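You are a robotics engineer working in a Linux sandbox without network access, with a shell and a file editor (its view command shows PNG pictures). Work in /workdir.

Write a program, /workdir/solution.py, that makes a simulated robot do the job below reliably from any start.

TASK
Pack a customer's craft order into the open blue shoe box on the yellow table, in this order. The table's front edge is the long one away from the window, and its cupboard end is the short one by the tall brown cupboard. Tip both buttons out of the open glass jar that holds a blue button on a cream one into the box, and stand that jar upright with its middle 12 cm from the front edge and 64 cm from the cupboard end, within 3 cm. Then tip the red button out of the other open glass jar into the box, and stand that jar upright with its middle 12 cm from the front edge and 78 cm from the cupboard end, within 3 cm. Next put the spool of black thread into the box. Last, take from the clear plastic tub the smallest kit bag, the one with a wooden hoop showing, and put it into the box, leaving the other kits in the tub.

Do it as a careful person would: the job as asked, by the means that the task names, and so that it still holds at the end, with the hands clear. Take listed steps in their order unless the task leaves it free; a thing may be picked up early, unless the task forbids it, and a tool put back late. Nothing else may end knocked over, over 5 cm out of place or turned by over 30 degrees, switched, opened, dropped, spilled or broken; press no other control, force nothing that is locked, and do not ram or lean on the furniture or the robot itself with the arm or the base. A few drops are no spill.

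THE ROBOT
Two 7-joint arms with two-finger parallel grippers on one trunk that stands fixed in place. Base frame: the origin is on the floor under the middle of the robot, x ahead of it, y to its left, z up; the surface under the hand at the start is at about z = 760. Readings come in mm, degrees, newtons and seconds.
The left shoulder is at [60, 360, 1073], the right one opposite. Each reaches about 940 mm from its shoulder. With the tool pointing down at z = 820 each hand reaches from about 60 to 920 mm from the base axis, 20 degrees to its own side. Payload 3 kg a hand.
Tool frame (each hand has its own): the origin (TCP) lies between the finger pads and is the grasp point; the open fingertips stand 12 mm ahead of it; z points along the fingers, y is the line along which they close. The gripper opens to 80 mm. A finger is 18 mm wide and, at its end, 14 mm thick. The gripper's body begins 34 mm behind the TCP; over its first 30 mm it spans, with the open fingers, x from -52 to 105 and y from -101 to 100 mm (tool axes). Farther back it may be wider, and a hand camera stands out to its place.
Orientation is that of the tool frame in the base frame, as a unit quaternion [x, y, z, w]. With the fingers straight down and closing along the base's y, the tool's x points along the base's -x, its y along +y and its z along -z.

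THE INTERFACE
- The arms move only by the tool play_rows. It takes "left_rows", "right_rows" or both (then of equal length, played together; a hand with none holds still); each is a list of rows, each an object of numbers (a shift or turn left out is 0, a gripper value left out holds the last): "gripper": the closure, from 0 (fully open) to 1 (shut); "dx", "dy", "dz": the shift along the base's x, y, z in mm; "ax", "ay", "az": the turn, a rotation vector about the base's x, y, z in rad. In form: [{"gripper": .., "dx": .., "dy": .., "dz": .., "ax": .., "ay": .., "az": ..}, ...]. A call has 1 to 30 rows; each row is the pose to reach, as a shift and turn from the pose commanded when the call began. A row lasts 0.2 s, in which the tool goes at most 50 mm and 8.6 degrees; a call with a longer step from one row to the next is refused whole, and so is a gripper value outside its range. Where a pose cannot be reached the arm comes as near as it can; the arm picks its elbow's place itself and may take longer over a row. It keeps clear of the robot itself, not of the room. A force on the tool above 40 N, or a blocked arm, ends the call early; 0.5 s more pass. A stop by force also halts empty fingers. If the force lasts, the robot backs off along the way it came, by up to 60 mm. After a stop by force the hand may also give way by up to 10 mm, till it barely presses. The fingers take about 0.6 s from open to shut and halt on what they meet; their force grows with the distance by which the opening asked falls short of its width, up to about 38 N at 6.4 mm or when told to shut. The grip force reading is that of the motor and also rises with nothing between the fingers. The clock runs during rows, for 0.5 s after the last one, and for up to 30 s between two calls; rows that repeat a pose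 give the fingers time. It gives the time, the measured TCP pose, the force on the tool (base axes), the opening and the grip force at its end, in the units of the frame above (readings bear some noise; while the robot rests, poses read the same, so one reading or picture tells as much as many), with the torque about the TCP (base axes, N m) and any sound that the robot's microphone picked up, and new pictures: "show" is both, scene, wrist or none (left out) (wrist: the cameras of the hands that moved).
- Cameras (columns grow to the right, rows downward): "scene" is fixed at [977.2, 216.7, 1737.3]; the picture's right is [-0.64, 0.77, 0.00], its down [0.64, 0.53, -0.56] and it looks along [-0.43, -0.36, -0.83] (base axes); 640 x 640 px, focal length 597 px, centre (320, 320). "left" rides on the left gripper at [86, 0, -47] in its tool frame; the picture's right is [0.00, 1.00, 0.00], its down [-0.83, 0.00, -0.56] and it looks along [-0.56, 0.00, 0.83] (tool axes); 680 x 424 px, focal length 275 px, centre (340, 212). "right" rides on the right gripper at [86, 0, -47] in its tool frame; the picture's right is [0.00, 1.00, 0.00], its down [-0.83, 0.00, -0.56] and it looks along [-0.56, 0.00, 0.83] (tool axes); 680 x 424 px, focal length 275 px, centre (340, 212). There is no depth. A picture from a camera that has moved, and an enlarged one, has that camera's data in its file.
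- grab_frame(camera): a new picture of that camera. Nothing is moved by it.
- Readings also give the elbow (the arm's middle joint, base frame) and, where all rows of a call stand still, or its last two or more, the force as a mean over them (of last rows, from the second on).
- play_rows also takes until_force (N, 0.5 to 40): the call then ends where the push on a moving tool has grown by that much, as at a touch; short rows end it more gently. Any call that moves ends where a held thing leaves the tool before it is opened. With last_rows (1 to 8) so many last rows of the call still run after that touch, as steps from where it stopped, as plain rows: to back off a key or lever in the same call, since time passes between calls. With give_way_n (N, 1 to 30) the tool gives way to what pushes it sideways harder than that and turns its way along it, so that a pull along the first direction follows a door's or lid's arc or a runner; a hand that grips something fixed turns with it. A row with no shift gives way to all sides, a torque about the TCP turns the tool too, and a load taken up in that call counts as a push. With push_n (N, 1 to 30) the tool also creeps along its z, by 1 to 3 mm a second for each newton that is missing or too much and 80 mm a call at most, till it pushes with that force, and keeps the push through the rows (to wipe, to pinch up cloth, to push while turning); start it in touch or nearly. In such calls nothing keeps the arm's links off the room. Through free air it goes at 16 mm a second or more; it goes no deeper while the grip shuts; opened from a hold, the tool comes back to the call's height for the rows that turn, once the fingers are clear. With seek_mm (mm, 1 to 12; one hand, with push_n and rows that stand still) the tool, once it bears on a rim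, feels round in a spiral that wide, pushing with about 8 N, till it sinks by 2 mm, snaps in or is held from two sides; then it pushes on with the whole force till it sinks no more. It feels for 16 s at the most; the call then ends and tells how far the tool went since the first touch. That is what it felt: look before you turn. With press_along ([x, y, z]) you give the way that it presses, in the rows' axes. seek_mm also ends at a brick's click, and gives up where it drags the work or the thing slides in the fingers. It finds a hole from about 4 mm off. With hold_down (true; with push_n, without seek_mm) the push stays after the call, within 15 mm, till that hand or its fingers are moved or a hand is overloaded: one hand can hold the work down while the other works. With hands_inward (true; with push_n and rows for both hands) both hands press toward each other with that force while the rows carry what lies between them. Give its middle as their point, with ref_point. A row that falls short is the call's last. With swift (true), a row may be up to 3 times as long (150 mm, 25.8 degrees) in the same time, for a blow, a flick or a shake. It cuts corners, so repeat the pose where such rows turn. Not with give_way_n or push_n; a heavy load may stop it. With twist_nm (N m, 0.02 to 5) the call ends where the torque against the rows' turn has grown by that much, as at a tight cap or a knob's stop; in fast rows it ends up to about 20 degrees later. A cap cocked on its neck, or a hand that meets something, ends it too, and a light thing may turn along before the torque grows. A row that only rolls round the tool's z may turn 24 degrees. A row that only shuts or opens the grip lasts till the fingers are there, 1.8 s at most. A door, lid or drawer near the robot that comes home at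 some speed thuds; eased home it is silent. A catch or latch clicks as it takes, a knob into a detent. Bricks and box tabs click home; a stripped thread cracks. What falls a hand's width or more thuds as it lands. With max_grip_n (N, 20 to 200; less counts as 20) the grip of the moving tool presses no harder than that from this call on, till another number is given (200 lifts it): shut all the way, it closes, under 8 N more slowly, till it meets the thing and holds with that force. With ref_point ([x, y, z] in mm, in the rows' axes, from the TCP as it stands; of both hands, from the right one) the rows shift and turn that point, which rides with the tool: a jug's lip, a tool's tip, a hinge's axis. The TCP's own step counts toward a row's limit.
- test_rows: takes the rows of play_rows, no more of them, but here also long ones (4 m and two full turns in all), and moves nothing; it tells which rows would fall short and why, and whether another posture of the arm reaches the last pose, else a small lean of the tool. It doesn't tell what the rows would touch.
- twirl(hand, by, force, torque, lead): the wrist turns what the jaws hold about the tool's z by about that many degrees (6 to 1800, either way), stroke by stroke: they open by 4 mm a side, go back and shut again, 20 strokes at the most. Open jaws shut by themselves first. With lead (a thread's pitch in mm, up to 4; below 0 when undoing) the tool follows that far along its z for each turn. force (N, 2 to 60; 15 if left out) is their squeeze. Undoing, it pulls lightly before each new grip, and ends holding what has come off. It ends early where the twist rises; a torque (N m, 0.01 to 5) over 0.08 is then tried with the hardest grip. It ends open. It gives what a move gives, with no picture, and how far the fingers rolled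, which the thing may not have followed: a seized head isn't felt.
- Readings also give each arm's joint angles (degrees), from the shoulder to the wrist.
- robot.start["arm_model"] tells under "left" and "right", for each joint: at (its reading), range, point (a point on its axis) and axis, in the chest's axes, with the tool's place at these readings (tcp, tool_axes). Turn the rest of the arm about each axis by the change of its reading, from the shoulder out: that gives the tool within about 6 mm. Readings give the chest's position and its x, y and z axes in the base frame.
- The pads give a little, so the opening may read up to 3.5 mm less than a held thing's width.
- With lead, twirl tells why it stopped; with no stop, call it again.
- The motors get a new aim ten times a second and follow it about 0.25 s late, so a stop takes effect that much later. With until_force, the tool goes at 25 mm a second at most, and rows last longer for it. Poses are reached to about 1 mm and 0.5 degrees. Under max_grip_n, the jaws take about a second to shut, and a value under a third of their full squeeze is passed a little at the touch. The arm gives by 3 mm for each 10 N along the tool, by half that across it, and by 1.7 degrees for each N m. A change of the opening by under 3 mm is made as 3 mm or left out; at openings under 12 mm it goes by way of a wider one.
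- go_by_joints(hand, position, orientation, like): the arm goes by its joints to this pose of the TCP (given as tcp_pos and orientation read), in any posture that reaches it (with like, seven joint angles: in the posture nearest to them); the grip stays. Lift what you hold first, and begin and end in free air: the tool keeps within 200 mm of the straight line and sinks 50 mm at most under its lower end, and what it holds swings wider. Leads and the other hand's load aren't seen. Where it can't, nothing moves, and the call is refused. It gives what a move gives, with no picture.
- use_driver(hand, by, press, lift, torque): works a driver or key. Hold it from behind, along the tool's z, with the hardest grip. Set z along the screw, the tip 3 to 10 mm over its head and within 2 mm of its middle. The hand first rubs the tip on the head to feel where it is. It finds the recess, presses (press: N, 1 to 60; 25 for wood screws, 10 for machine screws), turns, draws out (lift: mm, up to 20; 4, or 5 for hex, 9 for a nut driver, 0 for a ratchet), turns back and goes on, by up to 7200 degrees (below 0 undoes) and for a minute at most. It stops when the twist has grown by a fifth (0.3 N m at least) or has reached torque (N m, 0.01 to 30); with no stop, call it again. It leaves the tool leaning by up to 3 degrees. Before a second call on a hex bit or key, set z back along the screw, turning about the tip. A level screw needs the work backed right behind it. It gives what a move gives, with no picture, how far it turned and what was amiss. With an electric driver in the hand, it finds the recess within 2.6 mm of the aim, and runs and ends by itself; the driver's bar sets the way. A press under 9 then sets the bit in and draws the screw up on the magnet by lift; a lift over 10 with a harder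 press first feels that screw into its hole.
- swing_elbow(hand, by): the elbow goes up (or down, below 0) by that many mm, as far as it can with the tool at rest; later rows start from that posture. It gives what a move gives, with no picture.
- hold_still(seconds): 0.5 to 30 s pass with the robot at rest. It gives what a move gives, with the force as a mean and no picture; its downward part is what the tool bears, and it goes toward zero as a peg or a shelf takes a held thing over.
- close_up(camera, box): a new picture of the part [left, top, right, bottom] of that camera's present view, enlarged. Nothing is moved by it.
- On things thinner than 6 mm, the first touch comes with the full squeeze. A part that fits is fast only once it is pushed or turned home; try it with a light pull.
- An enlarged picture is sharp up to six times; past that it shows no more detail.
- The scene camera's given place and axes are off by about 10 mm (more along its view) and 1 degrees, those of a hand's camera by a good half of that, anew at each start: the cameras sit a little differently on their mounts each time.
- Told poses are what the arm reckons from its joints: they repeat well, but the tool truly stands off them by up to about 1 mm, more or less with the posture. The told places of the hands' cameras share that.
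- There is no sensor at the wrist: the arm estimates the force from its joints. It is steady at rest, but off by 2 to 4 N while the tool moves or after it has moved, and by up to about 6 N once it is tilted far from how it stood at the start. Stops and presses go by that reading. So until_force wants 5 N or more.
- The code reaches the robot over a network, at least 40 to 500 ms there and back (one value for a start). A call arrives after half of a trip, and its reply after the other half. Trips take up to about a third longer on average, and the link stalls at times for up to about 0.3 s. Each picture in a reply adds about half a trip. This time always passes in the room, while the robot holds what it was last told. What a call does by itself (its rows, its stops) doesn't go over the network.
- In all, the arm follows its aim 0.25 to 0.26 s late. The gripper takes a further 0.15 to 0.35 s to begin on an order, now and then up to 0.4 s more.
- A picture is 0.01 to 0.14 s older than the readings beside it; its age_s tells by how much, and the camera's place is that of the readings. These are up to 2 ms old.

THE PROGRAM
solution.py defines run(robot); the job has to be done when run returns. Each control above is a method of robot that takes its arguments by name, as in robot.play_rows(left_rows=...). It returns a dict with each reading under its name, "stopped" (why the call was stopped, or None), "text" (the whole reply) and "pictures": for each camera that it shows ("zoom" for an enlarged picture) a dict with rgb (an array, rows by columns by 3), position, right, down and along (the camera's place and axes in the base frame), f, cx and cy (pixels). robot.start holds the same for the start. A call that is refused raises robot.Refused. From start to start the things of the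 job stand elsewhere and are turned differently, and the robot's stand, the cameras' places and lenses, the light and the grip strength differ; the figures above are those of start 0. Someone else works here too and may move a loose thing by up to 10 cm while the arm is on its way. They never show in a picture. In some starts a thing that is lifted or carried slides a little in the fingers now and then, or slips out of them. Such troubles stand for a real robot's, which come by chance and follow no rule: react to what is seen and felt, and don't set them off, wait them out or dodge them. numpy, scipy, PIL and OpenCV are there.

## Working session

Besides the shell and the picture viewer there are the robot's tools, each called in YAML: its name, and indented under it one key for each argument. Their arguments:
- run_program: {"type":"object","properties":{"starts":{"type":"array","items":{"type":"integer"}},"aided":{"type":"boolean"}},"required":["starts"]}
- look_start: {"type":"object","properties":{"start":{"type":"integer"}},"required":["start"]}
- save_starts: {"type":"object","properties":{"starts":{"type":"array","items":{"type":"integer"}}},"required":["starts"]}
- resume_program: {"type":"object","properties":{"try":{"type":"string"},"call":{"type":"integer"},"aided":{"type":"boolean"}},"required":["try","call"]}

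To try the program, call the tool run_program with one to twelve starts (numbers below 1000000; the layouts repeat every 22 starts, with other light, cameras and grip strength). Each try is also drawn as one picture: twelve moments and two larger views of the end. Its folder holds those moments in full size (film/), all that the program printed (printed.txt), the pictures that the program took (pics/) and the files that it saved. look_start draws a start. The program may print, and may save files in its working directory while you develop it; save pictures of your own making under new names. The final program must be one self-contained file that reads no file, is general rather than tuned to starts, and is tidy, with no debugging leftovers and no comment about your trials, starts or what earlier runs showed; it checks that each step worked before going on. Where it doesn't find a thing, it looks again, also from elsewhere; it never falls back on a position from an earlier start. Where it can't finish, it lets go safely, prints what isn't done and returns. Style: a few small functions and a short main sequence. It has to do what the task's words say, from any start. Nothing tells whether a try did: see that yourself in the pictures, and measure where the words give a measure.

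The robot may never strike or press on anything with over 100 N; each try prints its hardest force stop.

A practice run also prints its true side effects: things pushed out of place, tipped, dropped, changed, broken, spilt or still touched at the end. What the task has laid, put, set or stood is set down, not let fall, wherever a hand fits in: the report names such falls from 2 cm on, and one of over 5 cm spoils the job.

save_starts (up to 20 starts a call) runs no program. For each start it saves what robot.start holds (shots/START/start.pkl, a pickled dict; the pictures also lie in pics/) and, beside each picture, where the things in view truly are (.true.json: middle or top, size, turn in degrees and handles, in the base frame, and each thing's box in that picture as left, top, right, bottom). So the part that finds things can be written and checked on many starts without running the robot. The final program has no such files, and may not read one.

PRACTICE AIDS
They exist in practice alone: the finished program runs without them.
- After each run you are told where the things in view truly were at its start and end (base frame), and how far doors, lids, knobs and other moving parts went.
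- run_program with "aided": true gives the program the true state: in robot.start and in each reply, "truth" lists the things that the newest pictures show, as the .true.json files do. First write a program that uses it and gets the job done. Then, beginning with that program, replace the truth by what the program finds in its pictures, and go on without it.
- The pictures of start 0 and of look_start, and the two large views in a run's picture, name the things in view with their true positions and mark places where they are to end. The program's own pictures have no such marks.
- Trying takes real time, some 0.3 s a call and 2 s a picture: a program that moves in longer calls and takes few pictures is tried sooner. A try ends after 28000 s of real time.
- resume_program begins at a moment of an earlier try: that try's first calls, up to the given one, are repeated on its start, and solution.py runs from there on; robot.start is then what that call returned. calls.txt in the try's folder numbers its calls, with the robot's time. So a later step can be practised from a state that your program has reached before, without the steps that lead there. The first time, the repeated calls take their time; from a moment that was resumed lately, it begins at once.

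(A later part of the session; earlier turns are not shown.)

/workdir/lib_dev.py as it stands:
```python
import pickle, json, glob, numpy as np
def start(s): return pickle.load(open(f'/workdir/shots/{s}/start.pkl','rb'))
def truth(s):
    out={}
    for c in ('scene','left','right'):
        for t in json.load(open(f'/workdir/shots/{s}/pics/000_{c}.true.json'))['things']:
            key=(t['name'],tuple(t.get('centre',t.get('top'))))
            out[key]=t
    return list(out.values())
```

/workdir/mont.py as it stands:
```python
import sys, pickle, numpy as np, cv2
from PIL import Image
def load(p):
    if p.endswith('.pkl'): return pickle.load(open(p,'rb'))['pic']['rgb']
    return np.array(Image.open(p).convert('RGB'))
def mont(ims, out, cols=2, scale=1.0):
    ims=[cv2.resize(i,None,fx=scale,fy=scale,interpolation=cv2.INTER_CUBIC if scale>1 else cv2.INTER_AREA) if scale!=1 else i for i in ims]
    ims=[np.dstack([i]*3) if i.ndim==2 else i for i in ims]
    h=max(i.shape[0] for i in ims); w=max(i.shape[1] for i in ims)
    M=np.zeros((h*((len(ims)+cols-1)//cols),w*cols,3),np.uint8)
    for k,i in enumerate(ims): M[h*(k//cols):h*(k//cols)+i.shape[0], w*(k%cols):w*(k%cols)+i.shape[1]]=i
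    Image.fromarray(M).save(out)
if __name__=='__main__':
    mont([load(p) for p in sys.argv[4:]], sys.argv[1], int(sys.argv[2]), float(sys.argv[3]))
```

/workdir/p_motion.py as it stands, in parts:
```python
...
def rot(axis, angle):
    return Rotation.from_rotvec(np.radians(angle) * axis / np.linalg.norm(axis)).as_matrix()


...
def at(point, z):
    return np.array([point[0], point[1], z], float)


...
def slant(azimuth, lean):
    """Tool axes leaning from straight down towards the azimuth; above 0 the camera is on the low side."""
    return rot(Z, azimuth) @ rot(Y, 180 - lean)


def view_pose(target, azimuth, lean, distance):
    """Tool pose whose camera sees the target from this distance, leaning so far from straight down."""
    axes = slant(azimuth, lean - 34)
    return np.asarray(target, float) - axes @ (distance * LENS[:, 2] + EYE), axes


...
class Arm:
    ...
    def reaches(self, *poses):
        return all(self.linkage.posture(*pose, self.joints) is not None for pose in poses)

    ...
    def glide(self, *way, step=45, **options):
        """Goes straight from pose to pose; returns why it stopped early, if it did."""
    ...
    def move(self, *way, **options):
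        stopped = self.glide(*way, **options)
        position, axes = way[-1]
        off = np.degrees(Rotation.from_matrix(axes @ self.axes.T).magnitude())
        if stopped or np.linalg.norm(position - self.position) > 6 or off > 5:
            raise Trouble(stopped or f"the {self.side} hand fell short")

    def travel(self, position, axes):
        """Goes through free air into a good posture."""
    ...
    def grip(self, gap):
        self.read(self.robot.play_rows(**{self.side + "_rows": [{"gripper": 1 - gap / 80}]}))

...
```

```bash
cd /workdir; for s in 1 3 4 5 6 7 8 9; do echo == $s; grep -v '^$' runs/009_start$s/printed.txt | grep -E 'TROUBLE|REFUSED|heard|HELD|left the|lost|look (left|right) .*(jar|box|spool|kit)\[' | grep -v survey | sed -E 's/ q=\[[^]]*\]//; s/button\[[^]]*\](t[0-9]+)? ?//g; s/ look (left|right)//; s/; the commanded.*//; s/ play [lr]//; s/ Fz=[-0-9.]*//' | grep -v heard | cut -c1-130 | tr '\n' '|' ; echo; done
```

```text
== 1
#24 jar0_lift jar[600,170,951] HELD[29,0,26]|#26 jar0_over jar[480,-186,946] HELD[29,0,26]|#28 jar0_side jar[448,-205,977]t77 HELD[29,0,26]|#30 jar0_tipped jar[466,-204,1015]t145 HELD[28,0,26]|#32 jar0_back jar[480,-187,946] HELD[28,0,26]|#34 jar0_goal jar[460,149,818]t1 HELD[30,0,27]|#38 jar0_left jar[461,148,804]|#51 jar1_lift jar[641,299,952] HELD[28,0,26]|#53 jar1_over jar[479,-187,947] HELD[28,0,27]|#55 jar1_side jar[448,-206,976]t77 HELD[29,1,26]|#57 jar1_tipped jar[467,-204,1014]t145 HELD[28,0,27]|#59 jar1_back jar[479,-188,947]t1 HELD[27,0,26]|#61 jar1_goal jar[461,288,818]t1 HELD[28,1,27]|#65 jar1_left jar[461,288,804]|#78 spool_over spool[486,-78,972]t15 HELD[-1,0,8]|#80 spool_in spool[487,-79,804]t15 HELD[-2,-1,7]|#84 spool_done spool[484,-61,785]|#96 kit_at kit[692,-359,848]|#99 kit_lift kit[659,-343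,1006] HELD[16,-21,59]|#101 kit_over kit[467,-276,1007] HELD[13,-27,58]|#103 kit_in kit[467,-297,874] HELD[14,-46,41]|#105 kit_laid kit[467,-165,789] HELD[-1,57,19] HELD[16,-47,20]|#108 kit_done kit[472,-172,784]|
== 3
#24 jar0_lift jar[650,119,952]t1 HELD[27,0,26]|#26 jar0_over jar[548,-267,947] HELD[28,0,26]|#28 jar0_side jar[516,-286,977]t77 HELD[29,0,25]|#30 jar0_tipped jar[535,-285,1016]t145 HELD[29,0,26]|#32 jar0_back jar[548,-268,947]t1 HELD[28,0,26]|#34 jar0_goal jar[511,99,818]t1 HELD[29,0,26]|#38 jar0_left jar[511,98,804]|#51 jar1_lift jar[690,250,952] HELD[28,0,26]|#53 jar1_over jar[548,-267,946] HELD[29,0,26]|#55 jar1_side jar[514,-286,976]t76 HELD[31,1,27]|#57 jar1_tipped jar[533,-286,1017]t145 HELD[30,0,27]|#59 jar1_back jar[548,-268,944]t1 HELD[31,0,27]|#61 jar1_goal jar[510,239,814]t1 HELD[32,0,28]|#65 jar1_left jar[510,240,804]|TROUBLE the left hand cannot reach there|#77 lost spool[708,51,973]t6 HELD[2,0,8]|#81 lost2 spool[671,83,1004] HELD[0,0,8]|
== 4
#24 jar0_lift jar[650,220,952] HELD[28,0,25]|#26 jar0_over jar[527,-99,947] HELD[29,0,27]|#28 jar0_side jar[495,-116,976]t77 HELD[28,0,26]|#30 jar0_tipped jar[514,-116,1016]t145 HELD[29,0,26]|#32 jar0_back jar[526,-99,947] HELD[28,0,26]|#34 jar0_goal jar[510,198,811]t1 HELD[34,0,31]|#38 jar0_left jar[511,199,804]|#51 jar1_lift jar[690,350,951] HELD[29,0,26]|#53 jar1_over jar[527,-99,946] HELD[29,0,27]|#55 jar1_side jar[495,-117,977]t77 HELD[28,0,26]|#57 jar1_tipped jar[513,-116,1016]t145 HELD[29,0,27]|#59 jar1_back HELD[29,0,26]|#61 jar1_goal jar[511,339,818] HELD[29,1,26]|#65 jar1_left jar[510,339,804]|#78 spool_over spool[533,11,970]t19 HELD[-6,0,9]|#80 spool_in spool[533,11,802]t19 HELD[-6,0,9]|#84 spool_done spool[538,15,785]|#96 kit_at kit[735,-309,854]|#99 kit_lift kit[732,-310,1012] HELD[-2,1,54]|#101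 kit_over kit[528,-155,1009] HELD[0,6,56]|#103 kit_in kit[529,-158,860] HELD[1,4,55]|#105 kit_laid kit[528,-75,789] HELD[-12,45,17] HELD[2,-45,17]|#108 kit_done spool[531,11,788]t18 kit[523,3,816]|#110 kit_end spool[531,11,788]t19 kit[523,3,815]|
== 5
#24 jar0_lift jar[649,120,950] HELD[29,0,26]|#26 jar0_over jar[513,-341,946]t1 HELD[29,0,27]|#28 jar0_side jar[480,-359,976]t77 HELD[29,0,26]|#30 jar0_tipped jar[499,-358,1016]t145 HELD[30,0,26]|#32 jar0_back jar[513,-340,947]t1 HELD[29,0,26]|#34 jar0_goal jar[511,99,817] HELD[29,0,26]|#38 jar0_left jar[511,98,804]|#51 jar1_lift jar[690,251,953]t1 HELD[27,0,25]|#53 jar1_over jar[512,-342,946]t1 HELD[28,0,27]|#55 jar1_side jar[482,-359,977]t78 HELD[28,0,25]|#57 jar1_tipped jar[500,-357,1015]t146 HELD[28,1,26]|#59 jar1_back jar[513,-341,947]t1 HELD[28,1,26]|#61 jar1_goal jar[510,238,819] HELD[28,-1,26]|#65 jar1_left jar[511,239,804]|#72 spool_pre spool[785,-60,781]|#75 spool_pre spool[787,-61,781]|#80 spool252 go_by_joints REFUSED it found no way there; nothing moved|TROUBLE the left hand fell short|#82 lost spool[528,-220,973]t16 HELD[2,0,8]|#85 attempt291 go_by_joints REFUSED it found no way there; nothing moved|    arm.glide((arm.position + 80 * Z, arm.axes)); arm.travel(*view_pose(at(arm.position, 800), -40, 25, 300)); look(arm, 'lost2')|
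== 6
#24 jar0_lift jar[650,120,951]t1 HELD[28,0,26]|#26 jar0_over jar[493,-197,947] HELD[28,0,26]|#28 jar0_side jar[462,-213,976]t77 HELD[29,1,26]|#30 jar0_tipped jar[481,-213,1016]t145 HELD[29,0,26]|#32 jar0_back jar[493,-196,946]t1 HELD[29,0,26]|#34 jar0_goal jar[511,98,818]t1 HELD[28,1,27]|#38 jar0_left jar[510,99,804]|#51 jar1_lift jar[690,250,952] HELD[28,0,25]|#53 jar1_over jar[494,-196,948] HELD[28,1,26]|#55 jar1_side jar[462,-214,976]t77 HELD[28,0,26]|#57 jar1_tipped jar[480,-213,1015]t145 HELD[28,0,25]|#59 jar1_back jar[493,-196,947]t1 HELD[28,0,26]|#61 jar1_goal jar[511,238,819]t1 HELD[28,0,26]|#65 jar1_left jar[511,238,804]|TROUBLE the left hand cannot reach there|#70 lost|#74 lost2|#86 kit_at kit[742,-407,859]|#89 kit_lift kit[764,-409,858]|
== 7
#23 pour_jar220 t=32.1 p=[600,222,948] gap=0.0/18.5 stopped in row 4 (left hand): the held thing left the tool|TROUBLE stopped in row 4 (left hand): the held thing left the tool|#24 lost|#28 lost2|#40 jar0_lift jar[599,219,951] HELD[28,-1,27]|#42 jar0_over jar[492,-96,939]t1 HELD[34,0,32]|#44 jar0_side jar[453,-117,975]t77 HELD[35,0,31]|#46 jar0_tipped jar[476,-116,1021]t145 HELD[34,0,32]|#48 jar0_back jar[491,-94,935] HELD[37,0,34]|#50 jar0_goal jar[460,198,807] HELD[37,0,33]|#54 jar0_left jar[460,198,804]|#67 jar1_lift jar[639,350,951] HELD[28,0,26]|#69 jar1_over jar[492,-95,946] HELD[29,0,27]|#71 jar1_side jar[456,-115,975]t77 HELD[32,0,29]|#73 jar1_tipped jar[477,-116,1019]t143 HELD[31,0,31]|#75 jar1_back jar[490,-96,941]t2 HELD[32,0,31]|#77 jar1_goal jar[461,337,813]t2 HELD[31,0,30]|#81 jar1_left jar[461,335,804]|#94 spool_over spool[496,14,972]t17 HELD[-3,0,8]|#96 spool_in spool[495,15,804]t17 HELD[-2,0,8]|#100 spool_done spool[492,27,785]|#112 kit_at kit[690,-309,858]|#115 kit_lift kit[677,-306,1015] HELD[2,-3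,51]|#117 kit_over kit[489,-158,1018] HELD[5,0,47]|#119 kit_in kit[491,-156,867] HELD[4,2,48]|#121 kit_laid kit[489,-62,792] HELD[-1,53,20] HELD[7,-36,15]|#124 kit_done spool[493,40,785] kit[485,-54,776]|
== 8
#23 pour_jar220 t=36.4 p=[650,172,978] gap=0.0/22.9 stopped in row 5 (left hand): the held thing left the tool|TROUBLE stopped in row 5 (left hand): the held thing left the tool|#24 lost jar[649,169,804] |#28 lost2 |#40 jar0_lift jar[648,169,951] HELD[29,0,26]|#42 jar0_over jar[529,-187,946]t1 HELD[29,-1,27]|#44 jar0_side jar[498,-205,976]t77 HELD[29,0,27]|#46 jar0_tipped jar[517,-204,1017]t145 HELD[29,-1,26]|#48 jar0_back jar[529,-187,945]t1 HELD[29,0,27]|#50 jar0_goal jar[510,148,818]t1 HELD[29,0,27]|#54 jar0_left jar[511,149,804]|#67 jar1_lift jar[690,300,951] HELD[28,0,26]|#69 jar1_over jar[530,-187,947]t1 HELD[29,0,25]|#71 jar1_side jar[498,-204,976]t77 HELD[29,0,26]|#73 jar1_tipped jar[516,-204,1016]t145 HELD[29,0,26]|#75 jar1_back jar[530,-187,947] HELD[28,0,26]|#77 jar1_goal jar[510,288,815]t1 HELD[31,-1,29]|#81 jar1_left jar[510,288,804]|#94 spool_over spool[535,-78,973]t17 HELD[0,0,8]|#96 spool_in spool[535,-79,805]t17 HELD[0,0,8]|#100 spool_done spool[530,-61,785]|#112 kit_at kit[739,-358,859]|#115 kit_lift kit[729,-358,1018] HELD[0,-1,46]|#117 kit_over kit[529,-249,1018] HELD[1,1,47]|#119 kit_in kit[529,-249,868] HELD[2,1,48]|#121 kit_laid kit[532,-154,792] HELD[3,57,20] HELD[3,-36,13]|#124 kit_done spool[529,-51,785] kit[529,-149,775]|
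== 9
#24 jar0_lift jar[700,220,952] HELD[28,0,26]|#26 jar0_over jar[580,-112,947] HELD[28,0,26]|#28 jar0_side jar[548,-128,976]t77 HELD[28,0,26]|#30 jar0_tipped jar[567,-128,1016]t145 HELD[28,0,26]|#32 jar0_back jar[580,-110,947] HELD[28,0,26]|#34 jar0_goal jar[560,198,819]t1 HELD[28,1,25]|#38 jar0_left jar[561,198,804]|#51 jar1_lift jar[741,351,953] HELD[27,1,25]|#53 jar1_over jar[580,-111,947] HELD[28,-1,26]|#55 jar1_side jar[548,-128,977]t77 HELD[28,0,25]|#57 jar1_tipped jar[567,-127,1015]t145 HELD[28,0,26]|#59 jar1_back HELD[29,0,25]|#61 jar1_goal jar[561,338,819] HELD[28,0,26]|#65 jar1_left jar[561,339,804]|#78 spool_over spool[590,-2,972]t16 HELD[-3,0,7]|#80 spool_in spool[590,-2,805]t16 HELD[-3,1,8]|#84 spool_done spool[586,14,785]|#96 kit_at kit[785,-309,854]|#99 kit_lift kit[782,-307,1012] HELD[0,2,54]|#101 kit_over kit[582,-168,1010] HELD[-3,6,55]|#103 kit_in kit[578,-174,861] HELD[1,1,54]|#105 kit_laid kit[585,-86,791] HELD[-1,56,20] HELD[0,-44,15]|#108 kit_done spool[586,16,785] kit[582,-80,775]|
```

```bash
cd /workdir; python3 mont.py v/a.png 4 0.7 $(for s in 1 4 6 8; do ls runs/009_start$s/*kit_{front2,pre,at,lift}.pkl | sort; done); grep -A8 kit_at runs/009_start6/printed.txt | cut -c1-150; grep -B3 -A6 'REFUSED' runs/009_start5/printed.txt | cut -c1-200 | head -20; grep -n 'fall\|short' runs/009_start5/calls.txt | head
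```

```text
#86 kit_at look right kit[742,-407,859]
#87 kit269 play r t=120.7 p=[730,-407,906] Fz=2.4 gap=0.0/18.8 q=[-1,26,-1,116,8,15,78] 
#88 kit271 play r t=123.1 p=[730,-408,1066] Fz=0.1 gap=0.0/17.9 q=[1,22,-6,88,2,69,84] 
#89 kit_lift look right kit[764,-409,858]
#90 kit276 play r t=126.1 p=[470,-255,1065] Fz=1.5 gap=0.0/18.3 q=[11,-21,2,142,0,59,34] 
#91 kit_over look right
#92 kit278 play r t=128.1 p=[469,-255,915] Fz=1.5 gap=0.0/18.0 q=[11,-5,3,151,0,33,34] 
#93 kit_in look right
#94 kit280 play r t=131.7 p=[526,-135,805] Fz=1.9 gap=0.0/18.5 q=[14,26,8,125,9,39,36] 
#77 spool_at look left
#78 spool246 play l t=121.8 p=[785,-60,791] Fz=-1.0 gap=16.1/34.0 q=[9,83,48,42,-48,53,-194] 
#79 spool246 play l t=123.8 p=[784,-60,979] Fz=-1.9 gap=16.1/33.8 q=[6,67,54,47,-45,67,-193] 
#80 spool252 go_by_joints REFUSED it found no way there; nothing moved
#81 spool252 play l t=126.2 p=[524,-221,980] Fz=-2.1 gap=16.1/34.2 q=[29,49,42,69,-52,79,-109] 
TROUBLE the left hand fell short
#82 lost look left spool[528,-220,973]t16 HELD[2,0,8]
#83 attempt290 hold l t=127.9 p=[524,-221,980] Fz=-2.5 gap=16.1/34.2 q=[29,49,42,69,-52,79,-109] 
#84 attempt291 play l t=128.7 p=[524,-221,986] Fz=-1.4 gap=16.1/34.1 q=[29,49,42,69,-51,80,-109] 
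#85 attempt291 go_by_joints REFUSED it found no way there; nothing moved
#86 attempt291 play l t=129.7 p=[524,-221,986] Fz=-1.4 gap=16.1/34.1 q=[29,49,42,69,-51,80,-109] 
Traceback (most recent call last):
  File "solution.py", line 152, in travel
    stopped = self.read(self.robot.go_by_joints(
                        ~~~~~~~~~~~~~~~~~~~~~~~^
```

View /workdir/v/a.png

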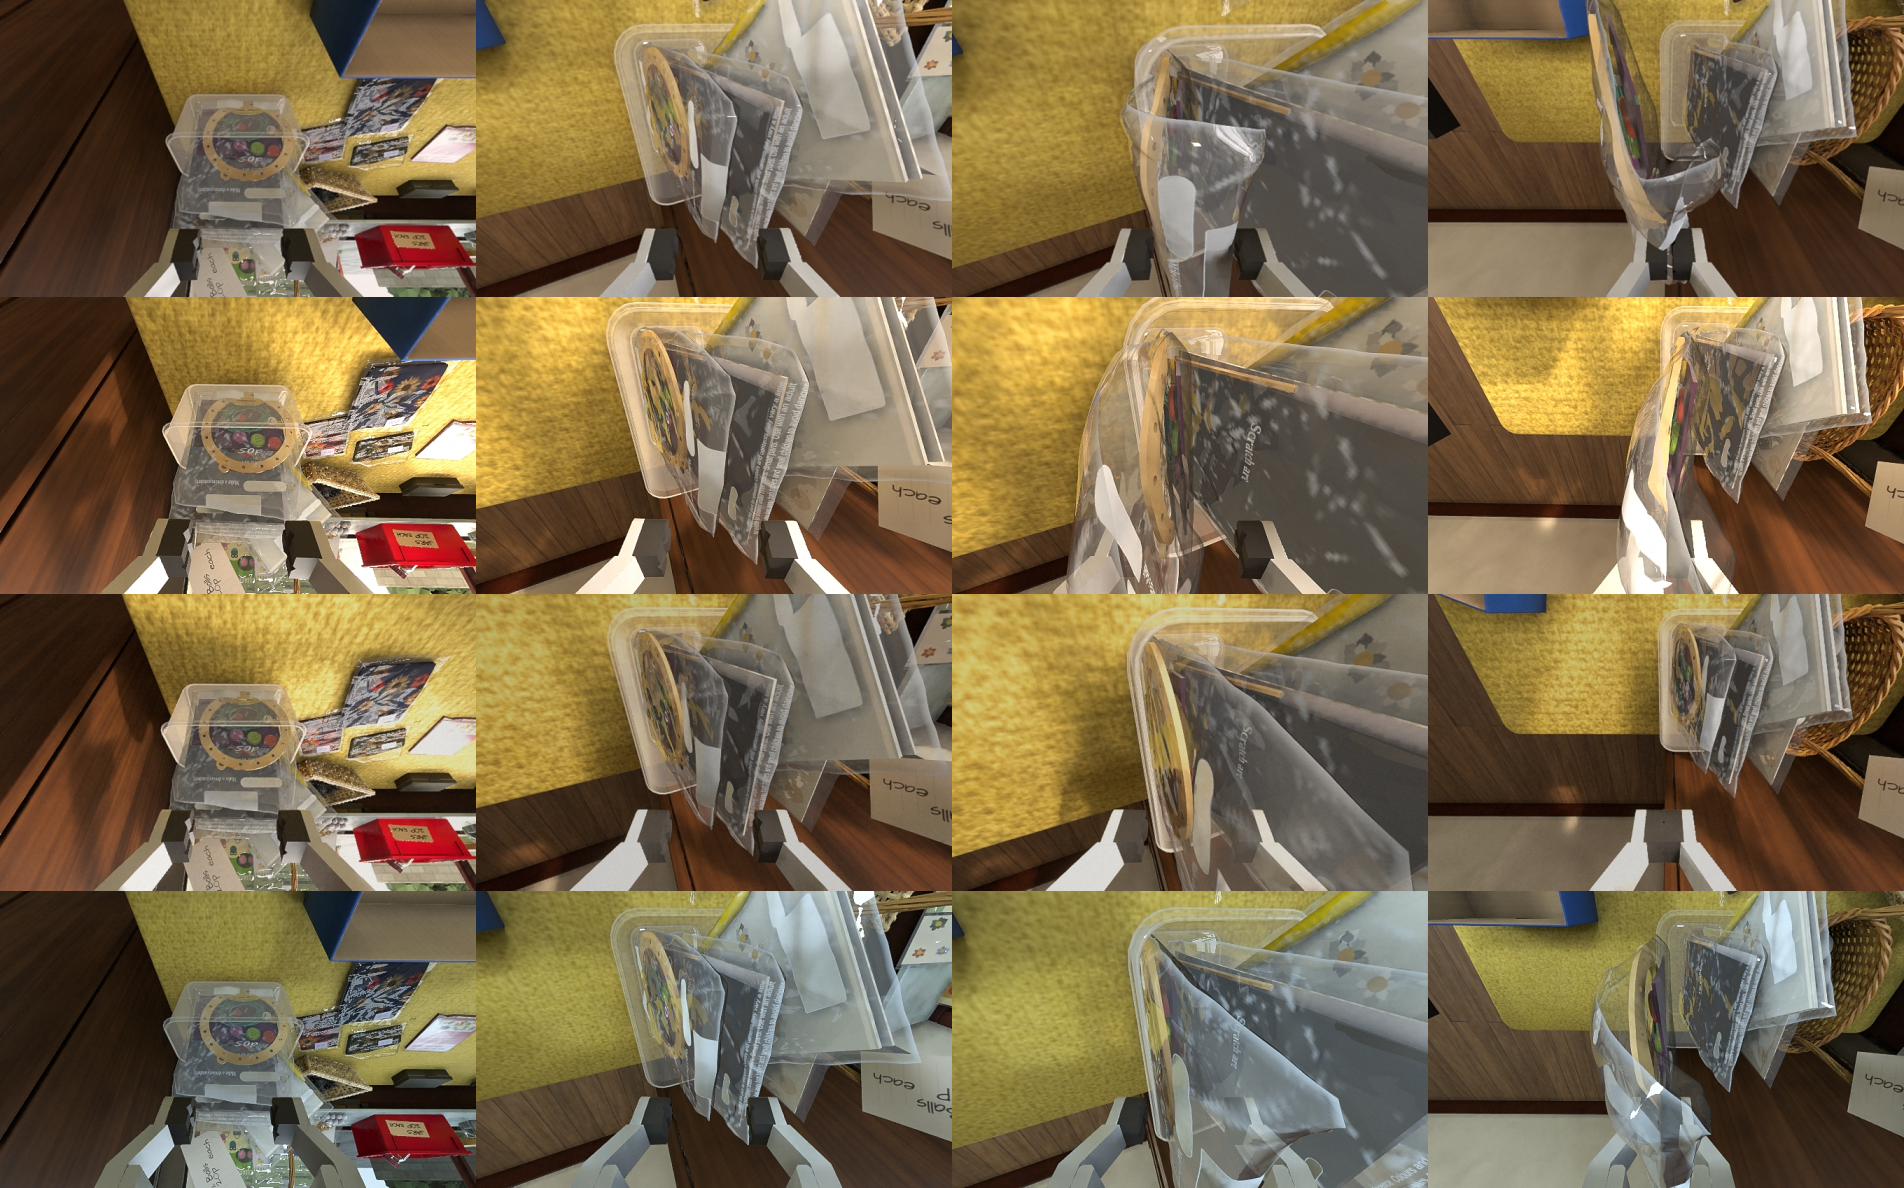

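```bash
cd /workdir
python3 - <<'E'
from lib_dev import *
T={}
for s in range(20):
    b=[t for t in truth(s) if t['name']=='shoe box'][0]; T[tuple(int(x) for x in b['centre'][:2])]=s
    tb=[t for t in truth(s) if t['name']=='yellow table'][0]['top']; sp=[t['centre'] for t in truth(s) if t['name']=='thread spool']
    print(s,b['centre'][:2],b['yaw']%180,tb[:2],sp)
open('which.py','w').write('WHICH=%r\n'%T)
E
cat > e4.py <<'E'
def run(robot):
    L, R = Arm(robot, 'left'), Arm(robot, 'right')
    T = {t['name']: t for t in robot.start['truth']}
    s = WHICH[tuple(int(x) for x in T['shoe box']['centre'][:2])]
    k = np.array(T['yellow table']['top']) + [209, -734, 100]
    tilt, gap, way = {1: (22, 42, [(16, 955), (14, 930), (3, 918), (-5, 903)]),
                      7: (22, 50, [(24, 955), (22, 935), (10, 920), (0, 903)]),
                      4: (35, 55, [(24, 955), (22, 935), (10, 915), (-2, 895)]),
                      8: (10, 50, [(24, 955), (22, 935), (10, 925), (0, 915)])}[s]
    def zoom(label):
        robot.label = label
        v = robot.grab_frame(camera='left')['pictures']['left'] if label == 'wide' else robot.close_up(camera='left', box=[255, 130, 425, 290])
    def hand(a): return rot(Y, -a) @ slant(-90, 0)
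    G = hand(tilt)
    def tcp(dx, z): return at(k + [dx, 6, 0], z) - 12 * G[:, 2] - gap / 2 * G[:, 1]
    R.travel(tcp(-20, 1060), G); R.grip(gap)
    for d in (330, 380, 430, 480):
        pose = view_pose(at(k + [10, 0, 0], 910), -90, 86, d)
        if L.reaches(pose): break
    print(d)
    L.travel(*pose); zoom('wide'); zoom('z0')
    R.move((tcp(way[0][0], 985), G))
    for i, w in enumerate(way):
        R.move((tcp(*w), G), step=8); zoom(f'z{i + 1}')
    R.grip(0); zoom('z5')
    p = R.position
    R.glide((p + 50 * Z, hand(10)), step=20); zoom('z6')
E
cat p_motion.py which.py e4.py p_dev.py > solution.py; python3 -c "import solution"
```

```text
0 [542.0, -140.0] 83.0 [550.0, 320.0] [[771.0, 38.0, 781.0]]
1 [480.0, -130.0] 90.0 [500.0, 370.0] [[703.0, 111.0, 781.0]]
2 [591.0, -74.0] 86.0 [600.0, 370.0] [[797.0, 128.0, 781.0]]
3 [548.0, -211.0] 90.0 [550.0, 320.0] [[712.0, 50.0, 781.0]]
4 [525.0, -42.0] 92.0 [550.0, 420.0] [[696.0, 72.0, 781.0]]
5 [512.0, -284.0] 91.0 [550.0, 320.0] [[728.0, -45.0, 781.0]]
6 [513.0, -143.0] 69.0 [550.0, 320.0] [[754.0, 86.0, 781.0]]
7 [490.0, -38.0] 92.0 [500.0, 420.0] [[687.0, 171.0, 781.0]]
8 [530.0, -130.0] 90.0 [550.0, 370.0] [[730.0, 149.0, 781.0]]
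9 [581.0, -54.0] 89.0 [600.0, 420.0] [[802.0, 193.0, 781.0]]
10 [535.0, -229.0] 96.0 [550.0, 320.0] [[761.0, 43.0, 781.0]]
11 [510.0, -88.0] 67.0 [550.0, 420.0] [[758.0, 154.0, 781.0]]
12 [530.0, -158.0] 92.0 [550.0, 320.0] [[717.0, 49.0, 781.0]]
13 [530.0, -130.0] 90.0 [550.0, 370.0] [[773.0, 79.0, 781.0]]
14 [530.0, -80.0] 90.0 [550.0, 420.0] [[711.0, 78.0, 781.0]]
15 [530.0, -80.0] 90.0 [550.0, 420.0] [[766.0, 118.0, 781.0]]
16 [530.0, -130.0] 90.0 [550.0, 370.0] [[703.0, 10.0, 781.0]]
17 [530.0, -80.0] 90.0 [550.0, 420.0] [[699.0, 51.0, 781.0]]
18 [580.0, -80.0] 90.0 [600.0, 420.0] [[741.0, 51.0, 781.0]]
19 [530.0, -130.0] 90.0 [550.0, 370.0] [[787.0, -8.0, 781.0]]
```

run_program:
  starts: [1,7,4,8]
  aided: true

```text
start 1: the program ran to its end; ended at 19 s after 18 calls; force stops 0; side effects: kit dream catcher is still touched; picture: runs/010_start1/film.png
truly, at the start (base frame, mm): tall jam jar middle [600.0, 170.0, 804.0], turned -90.0 degrees; shoe box middle [480.0, -130.0, 818.0], turned -90.0 degrees; coat button middle [600.0, 170.0, 771.0], turned -90.0 degrees; yellow table top [500.0, 370.0, 760.0], turned -90.0 degrees; tall jam jar middle [640.0, 300.0, 804.0], turned -90.0 degrees; coat button middle [640.0, 300.0, 766.0], turned -90.0 degrees; thread spool middle [703.0, 111.0, 781.0], turned 113.0 degrees; stock shoe box top [480.0, -130.0, 764.0], turned -90.0 degrees; dream catcher kit middle [709.0, -364.0, 860.0], turned -90.0 degrees
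truly, at the end (base frame, mm): tall jam jar middle [600.0, 170.0, 804.0], turned -90.0 degrees; shoe box middle [480.0, -130.0, 818.0], turned -90.0 degrees; yellow table top [500.0, 370.0, 760.0], turned -90.0 degrees; tall jam jar middle [640.0, 300.0, 804.0], turned -90.0 degrees; coat button middle [640.0, 300.0, 766.0], turned -90.0 degrees; stock shoe box top [480.0, -130.0, 764.0], turned -90.0 degrees; dream catcher kit middle [685.0, -356.0, 905.0]; scratch art kit middle [736.0, -367.0, 866.0]; colouring kit middle [763.0, -333.0, 891.0], turned -91.0 degrees; lolly stick kit middle [780.0, -370.0, 871.0], turned -89.0 degrees; clear plastic tub middle [733.0, -367.0, 809.0], turned -90.0 degrees; navy fabric pack middle [713.0, -118.0, 773.0], turned -85.0 degrees; red fabric pack middle [825.0, -185.0, 766.0], turned -72.0 degrees; handwritten price card middle [909.0, -402.0, 1021.0], turned -90.0 degrees; olive fabric pack middle [865.0, -33.0, 766.0], turned -68.0 degrees; handled wicker basket middle [915.0, -365.0, 935.0], turned -90.0 degrees

start 7: the program ran to its end; ended at 19 s after 18 calls; force stops 0; side effects: kit dream catcher is still touched; picture: runs/010_start7/film.png
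truly, at the start (base frame, mm): tall jam jar middle [600.0, 220.0, 804.0], turned -90.0 degrees; shoe box middle [490.0, -38.0, 818.0], turned 92.0 degrees; coat button middle [600.0, 220.0, 771.0], turned -90.0 degrees; yellow table top [500.0, 420.0, 760.0], turned -90.0 degrees; tall jam jar middle [640.0, 350.0, 804.0], turned -90.0 degrees; coat button middle [640.0, 350.0, 766.0], turned -90.0 degrees; thread spool middle [687.0, 171.0, 781.0], turned 102.0 degrees; stock shoe box top [490.0, -38.0, 764.0], turned 92.0 degrees; dream catcher kit middle [709.0, -314.0, 860.0], turned -90.0 degrees
truly, at the end (base frame, mm): tall jam jar middle [600.0, 220.0, 804.0], turned -90.0 degrees; shoe box middle [490.0, -38.0, 818.0], turned 92.0 degrees; coat button middle [600.0, 220.0, 771.0], turned -90.0 degrees; yellow table top [500.0, 420.0, 760.0], turned -90.0 degrees; tall jam jar middle [640.0, 350.0, 804.0], turned -90.0 degrees; coat button middle [640.0, 350.0, 766.0], turned -90.0 degrees; thread spool middle [687.0, 171.0, 781.0], turned 102.0 degrees; stock shoe box top [490.0, -38.0, 764.0], turned 92.0 degrees; dream catcher kit middle [685.0, -305.0, 903.0]; scratch art kit middle [736.0, -317.0, 866.0]; colouring kit middle [763.0, -283.0, 890.0], turned -91.0 degrees; lolly stick kit middle [780.0, -320.0, 871.0], turned -89.0 degrees; clear plastic tub middle [733.0, -317.0, 809.0], turned -90.0 degrees; navy fabric pack middle [713.0, -68.0, 773.0], turned -85.0 degrees; red fabric pack middle [825.0, -135.0, 766.0], turned -72.0 degrees; handwritten price card middle [909.0, -353.0, 1021.0], turned -90.0 degrees

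start 4: the program ran to its end; ended at 18 s after 18 calls; force stops 0; side effects: kit dream catcher is still touched; picture: runs/010_start4/film.png
truly, at the start (base frame, mm): tall jam jar middle [650.0, 220.0, 804.0], turned -90.0 degrees; shoe box middle [525.0, -42.0, 818.0], turned 92.0 degrees; coat button middle [650.0, 220.0, 771.0], turned -90.0 degrees; yellow table top [550.0, 420.0, 760.0], turned -90.0 degrees; tall jam jar middle [690.0, 350.0, 804.0], turned -90.0 degrees; coat button middle [690.0, 350.0, 766.0], turned -90.0 degrees; thread spool middle [696.0, 72.0, 781.0], turned -128.0 degrees; stock shoe box top [525.0, -42.0, 764.0], turned 92.0 degrees; dream catcher kit middle [759.0, -314.0, 860.0], turned -90.0 degrees
truly, at the end (base frame, mm): tall jam jar middle [650.0, 220.0, 804.0], turned -90.0 degrees; shoe box middle [525.0, -42.0, 818.0], turned 92.0 degrees; coat button middle [650.0, 220.0, 771.0], turned -90.0 degrees; yellow table top [550.0, 420.0, 760.0], turned -90.0 degrees; tall jam jar middle [690.0, 350.0, 804.0], turned -90.0 degrees; coat button middle [690.0, 350.0, 766.0], turned -90.0 degrees; stock shoe box top [525.0, -42.0, 764.0], turned 92.0 degrees; dream catcher kit middle [732.0, -306.0, 903.0]; scratch art kit middle [786.0, -317.0, 866.0]; colouring kit middle [813.0, -283.0, 891.0], turned -91.0 degrees; lolly stick kit middle [829.0, -320.0, 871.0], turned -89.0 degrees; clear plastic tub middle [783.0, -317.0, 809.0], turned -90.0 degrees; navy fabric pack middle [763.0, -68.0, 773.0], turned -85.0 degrees; red fabric pack middle [875.0, -135.0, 766.0], turned -72.0 degrees; handwritten price card middle [959.0, -353.0, 1021.0], turned -90.0 degrees; foam egg middle [938.0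, -325.0, 784.0], turned -90.0 degrees

start 8: the program crashed; ended at 0 s after 0 calls; force stops 0; side effects: none; picture: runs/010_start8/film.png
truly, at the start (base frame, mm): tall jam jar middle [650.0, 170.0, 804.0], turned -90.0 degrees; shoe box middle [530.0, -130.0, 818.0], turned -90.0 degrees; coat button middle [650.0, 170.0, 771.0], turned -90.0 degrees; yellow table top [550.0, 370.0, 760.0], turned -90.0 degrees; tall jam jar middle [690.0, 300.0, 804.0], turned -90.0 degrees; coat button middle [690.0, 300.0, 766.0], turned -90.0 degrees; thread spool middle [730.0, 149.0, 781.0], turned -137.0 degrees; stock shoe box top [530.0, -130.0, 764.0], turned -90.0 degrees; dream catcher kit middle [759.0, -364.0, 860.0], turned -90.0 degrees
truly, at the end (base frame, mm): tall jam jar middle [650.0, 170.0, 804.0], turned -90.0 degrees; shoe box middle [530.0, -130.0, 818.0], turned -90.0 degrees; coat button middle [650.0, 170.0, 771.0], turned -90.0 degrees; yellow table top [550.0, 370.0, 760.0], turned -90.0 degrees; tall jam jar middle [690.0, 300.0, 804.0], turned -90.0 degrees; coat button middle [690.0, 300.0, 766.0], turned -90.0 degrees; thread spool middle [730.0, 149.0, 781.0], turned -137.0 degrees; stock shoe box top [530.0, -130.0, 764.0], turned -90.0 degrees; dream catcher kit middle [759.0, -364.0, 860.0], turned -90.0 degrees
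Traceback (most recent call last):
  File "solution.py", line 227, in run
    _run(Spy(robot))
    ~~~~^^^^^^^^^^^^
  File "solution.py", line 172, in run
    tilt, gap, way = {1: (22, 42, [(16, 955), (14, 930), (3, 918), (-5, 903)]),
                     ~~~~~~~~~~~~~~~~~~~~~~~~~~~~~~~~~~~~~~~~~~~~~~~~~~~~~~~~~~
KeyError: 19
```

```bash
cd /workdir; python3 - <<'E'
from mont import *
import glob
ims=[]
for s in (1,7,4):
    for f in sorted(glob.glob(f'runs/010_start{s}/*_z[0-6].pkl')):
        im=load(f)[::-1,::-1]; h,w=im.shape[:2]; ims.append(cv2.resize(im[:, int(w*.12):int(w*.88)],(280,346),interpolation=cv2.INTER_AREA))
print(im.shape)
mont(ims,'v/a.png',7)
E
```

```text
(424, 680, 3)
```

View /workdir/v/a.png

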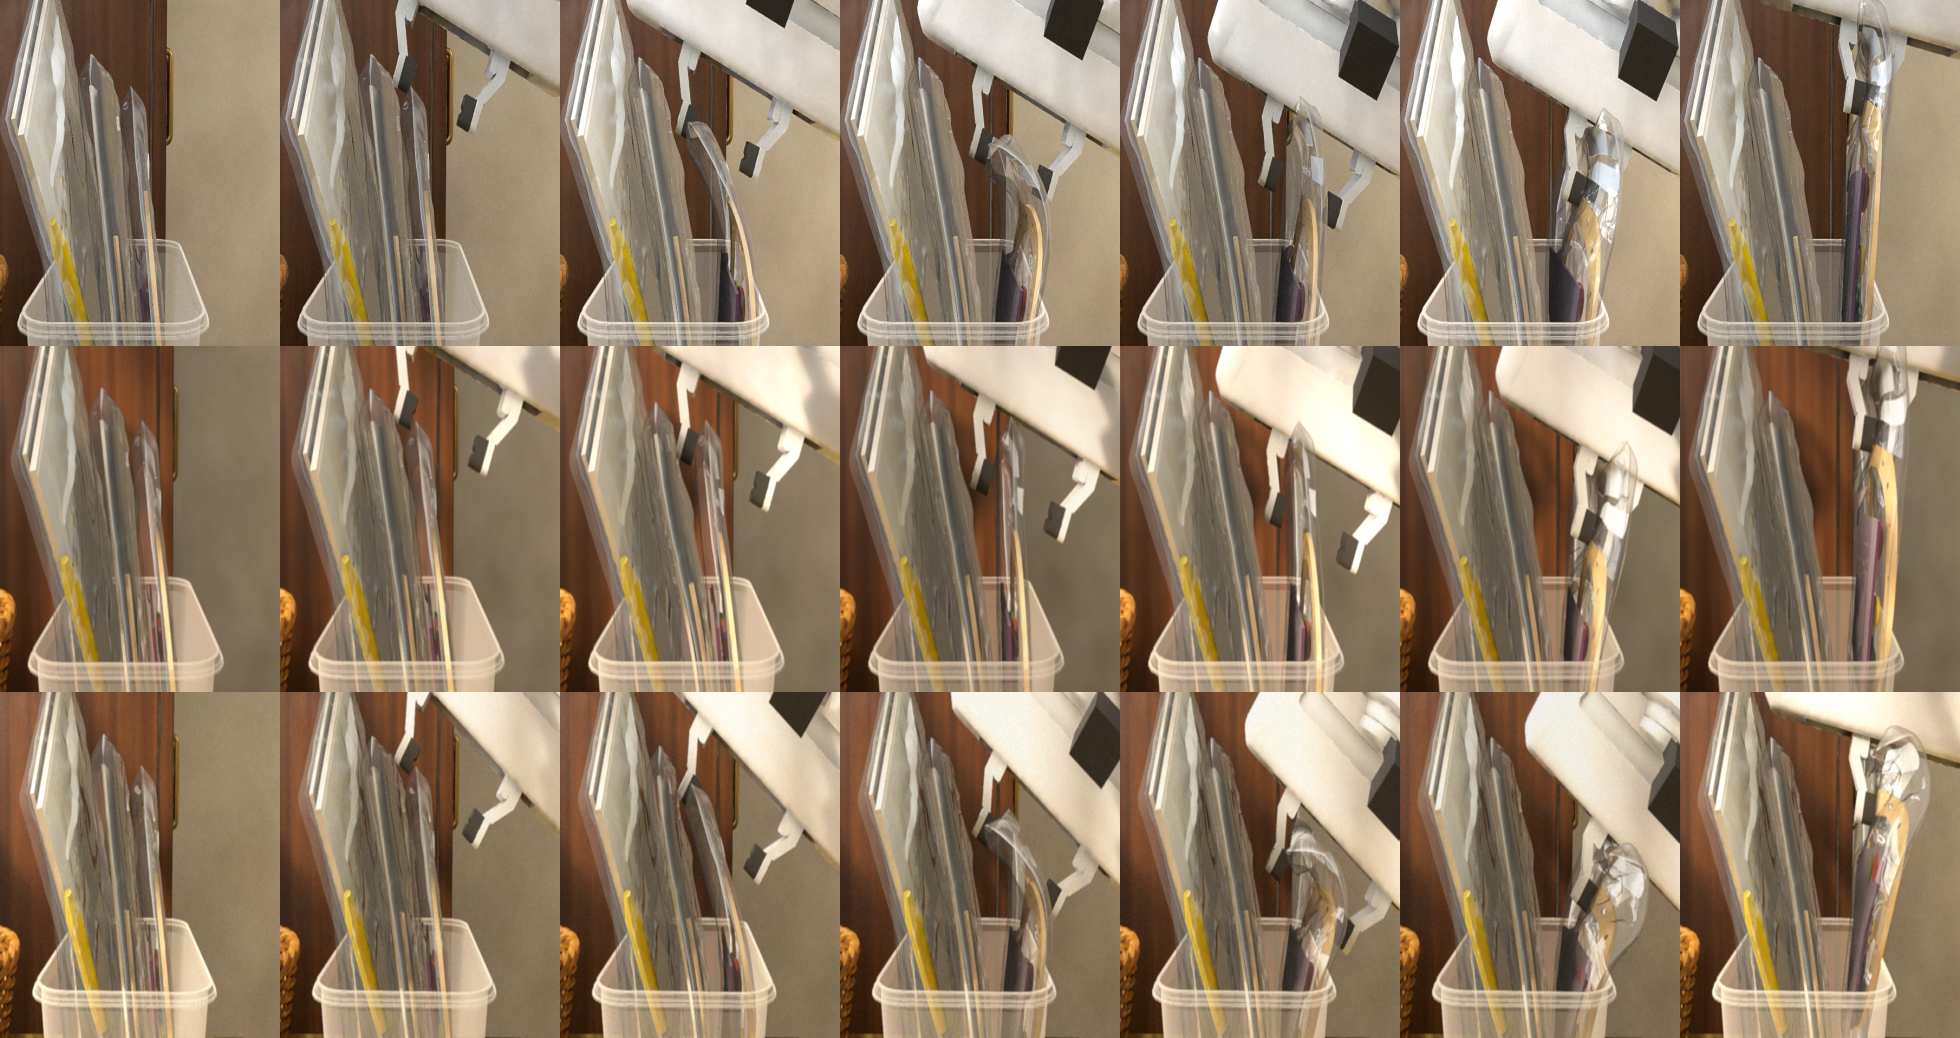

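```bash
cd /workdir
python3 mont.py v/a.png 5 0.56 $(for s in 1 4 8 9; do ls runs/009_start$s/*kit_{over,in,laid,done,end}.pkl | sort; done); for s in 1 3 4 5 6 7 8 9; do grep -E 'heard|kit27[16]|kit28[0-9]' runs/009_start$s/printed.txt | sed -E 's/.*(gap=[0-9.]*)\/[0-9.]* q=\[[^]]*\]/\1/' | cut -c1-40| tr '\n' ' '; echo; done
```

```text
gap=55.0  heard: thud, thud gap=55.6  heard: thud gap=2.2  gap=2.0  gap=2.0  gap=25.0  gap=25.0  gap=25.0  
gap=55.2  heard: thud, thud gap=54.3  heard: thud 
gap=54.9  heard: thud, thud gap=55.3  heard: thud gap=1.5  gap=1.3  gap=1.1  gap=25.3  gap=25.3  gap=25.3  
gap=54.6  heard: thud, thud gap=55.6  heard: thud 
gap=55.4  heard: thud, thud gap=55.7  heard: thud gap=0.0  gap=0.0  gap=0.0  gap=24.9  gap=24.9  gap=24.9  
gap=53.2  heard: thud, thud gap=53.5  heard: thud gap=2.0  gap=1.8  gap=2.0  gap=24.6  gap=24.6  gap=24.6  
gap=54.9  heard: thud, thud gap=55.5  heard: thud gap=1.5  gap=1.5  gap=1.5  gap=25.5  gap=25.5  gap=25.5  
gap=55.2  heard: thud, thud gap=55.5  heard: thud gap=1.5  gap=1.2  gap=1.5  gap=24.5  gap=24.5  gap=24.5  
```

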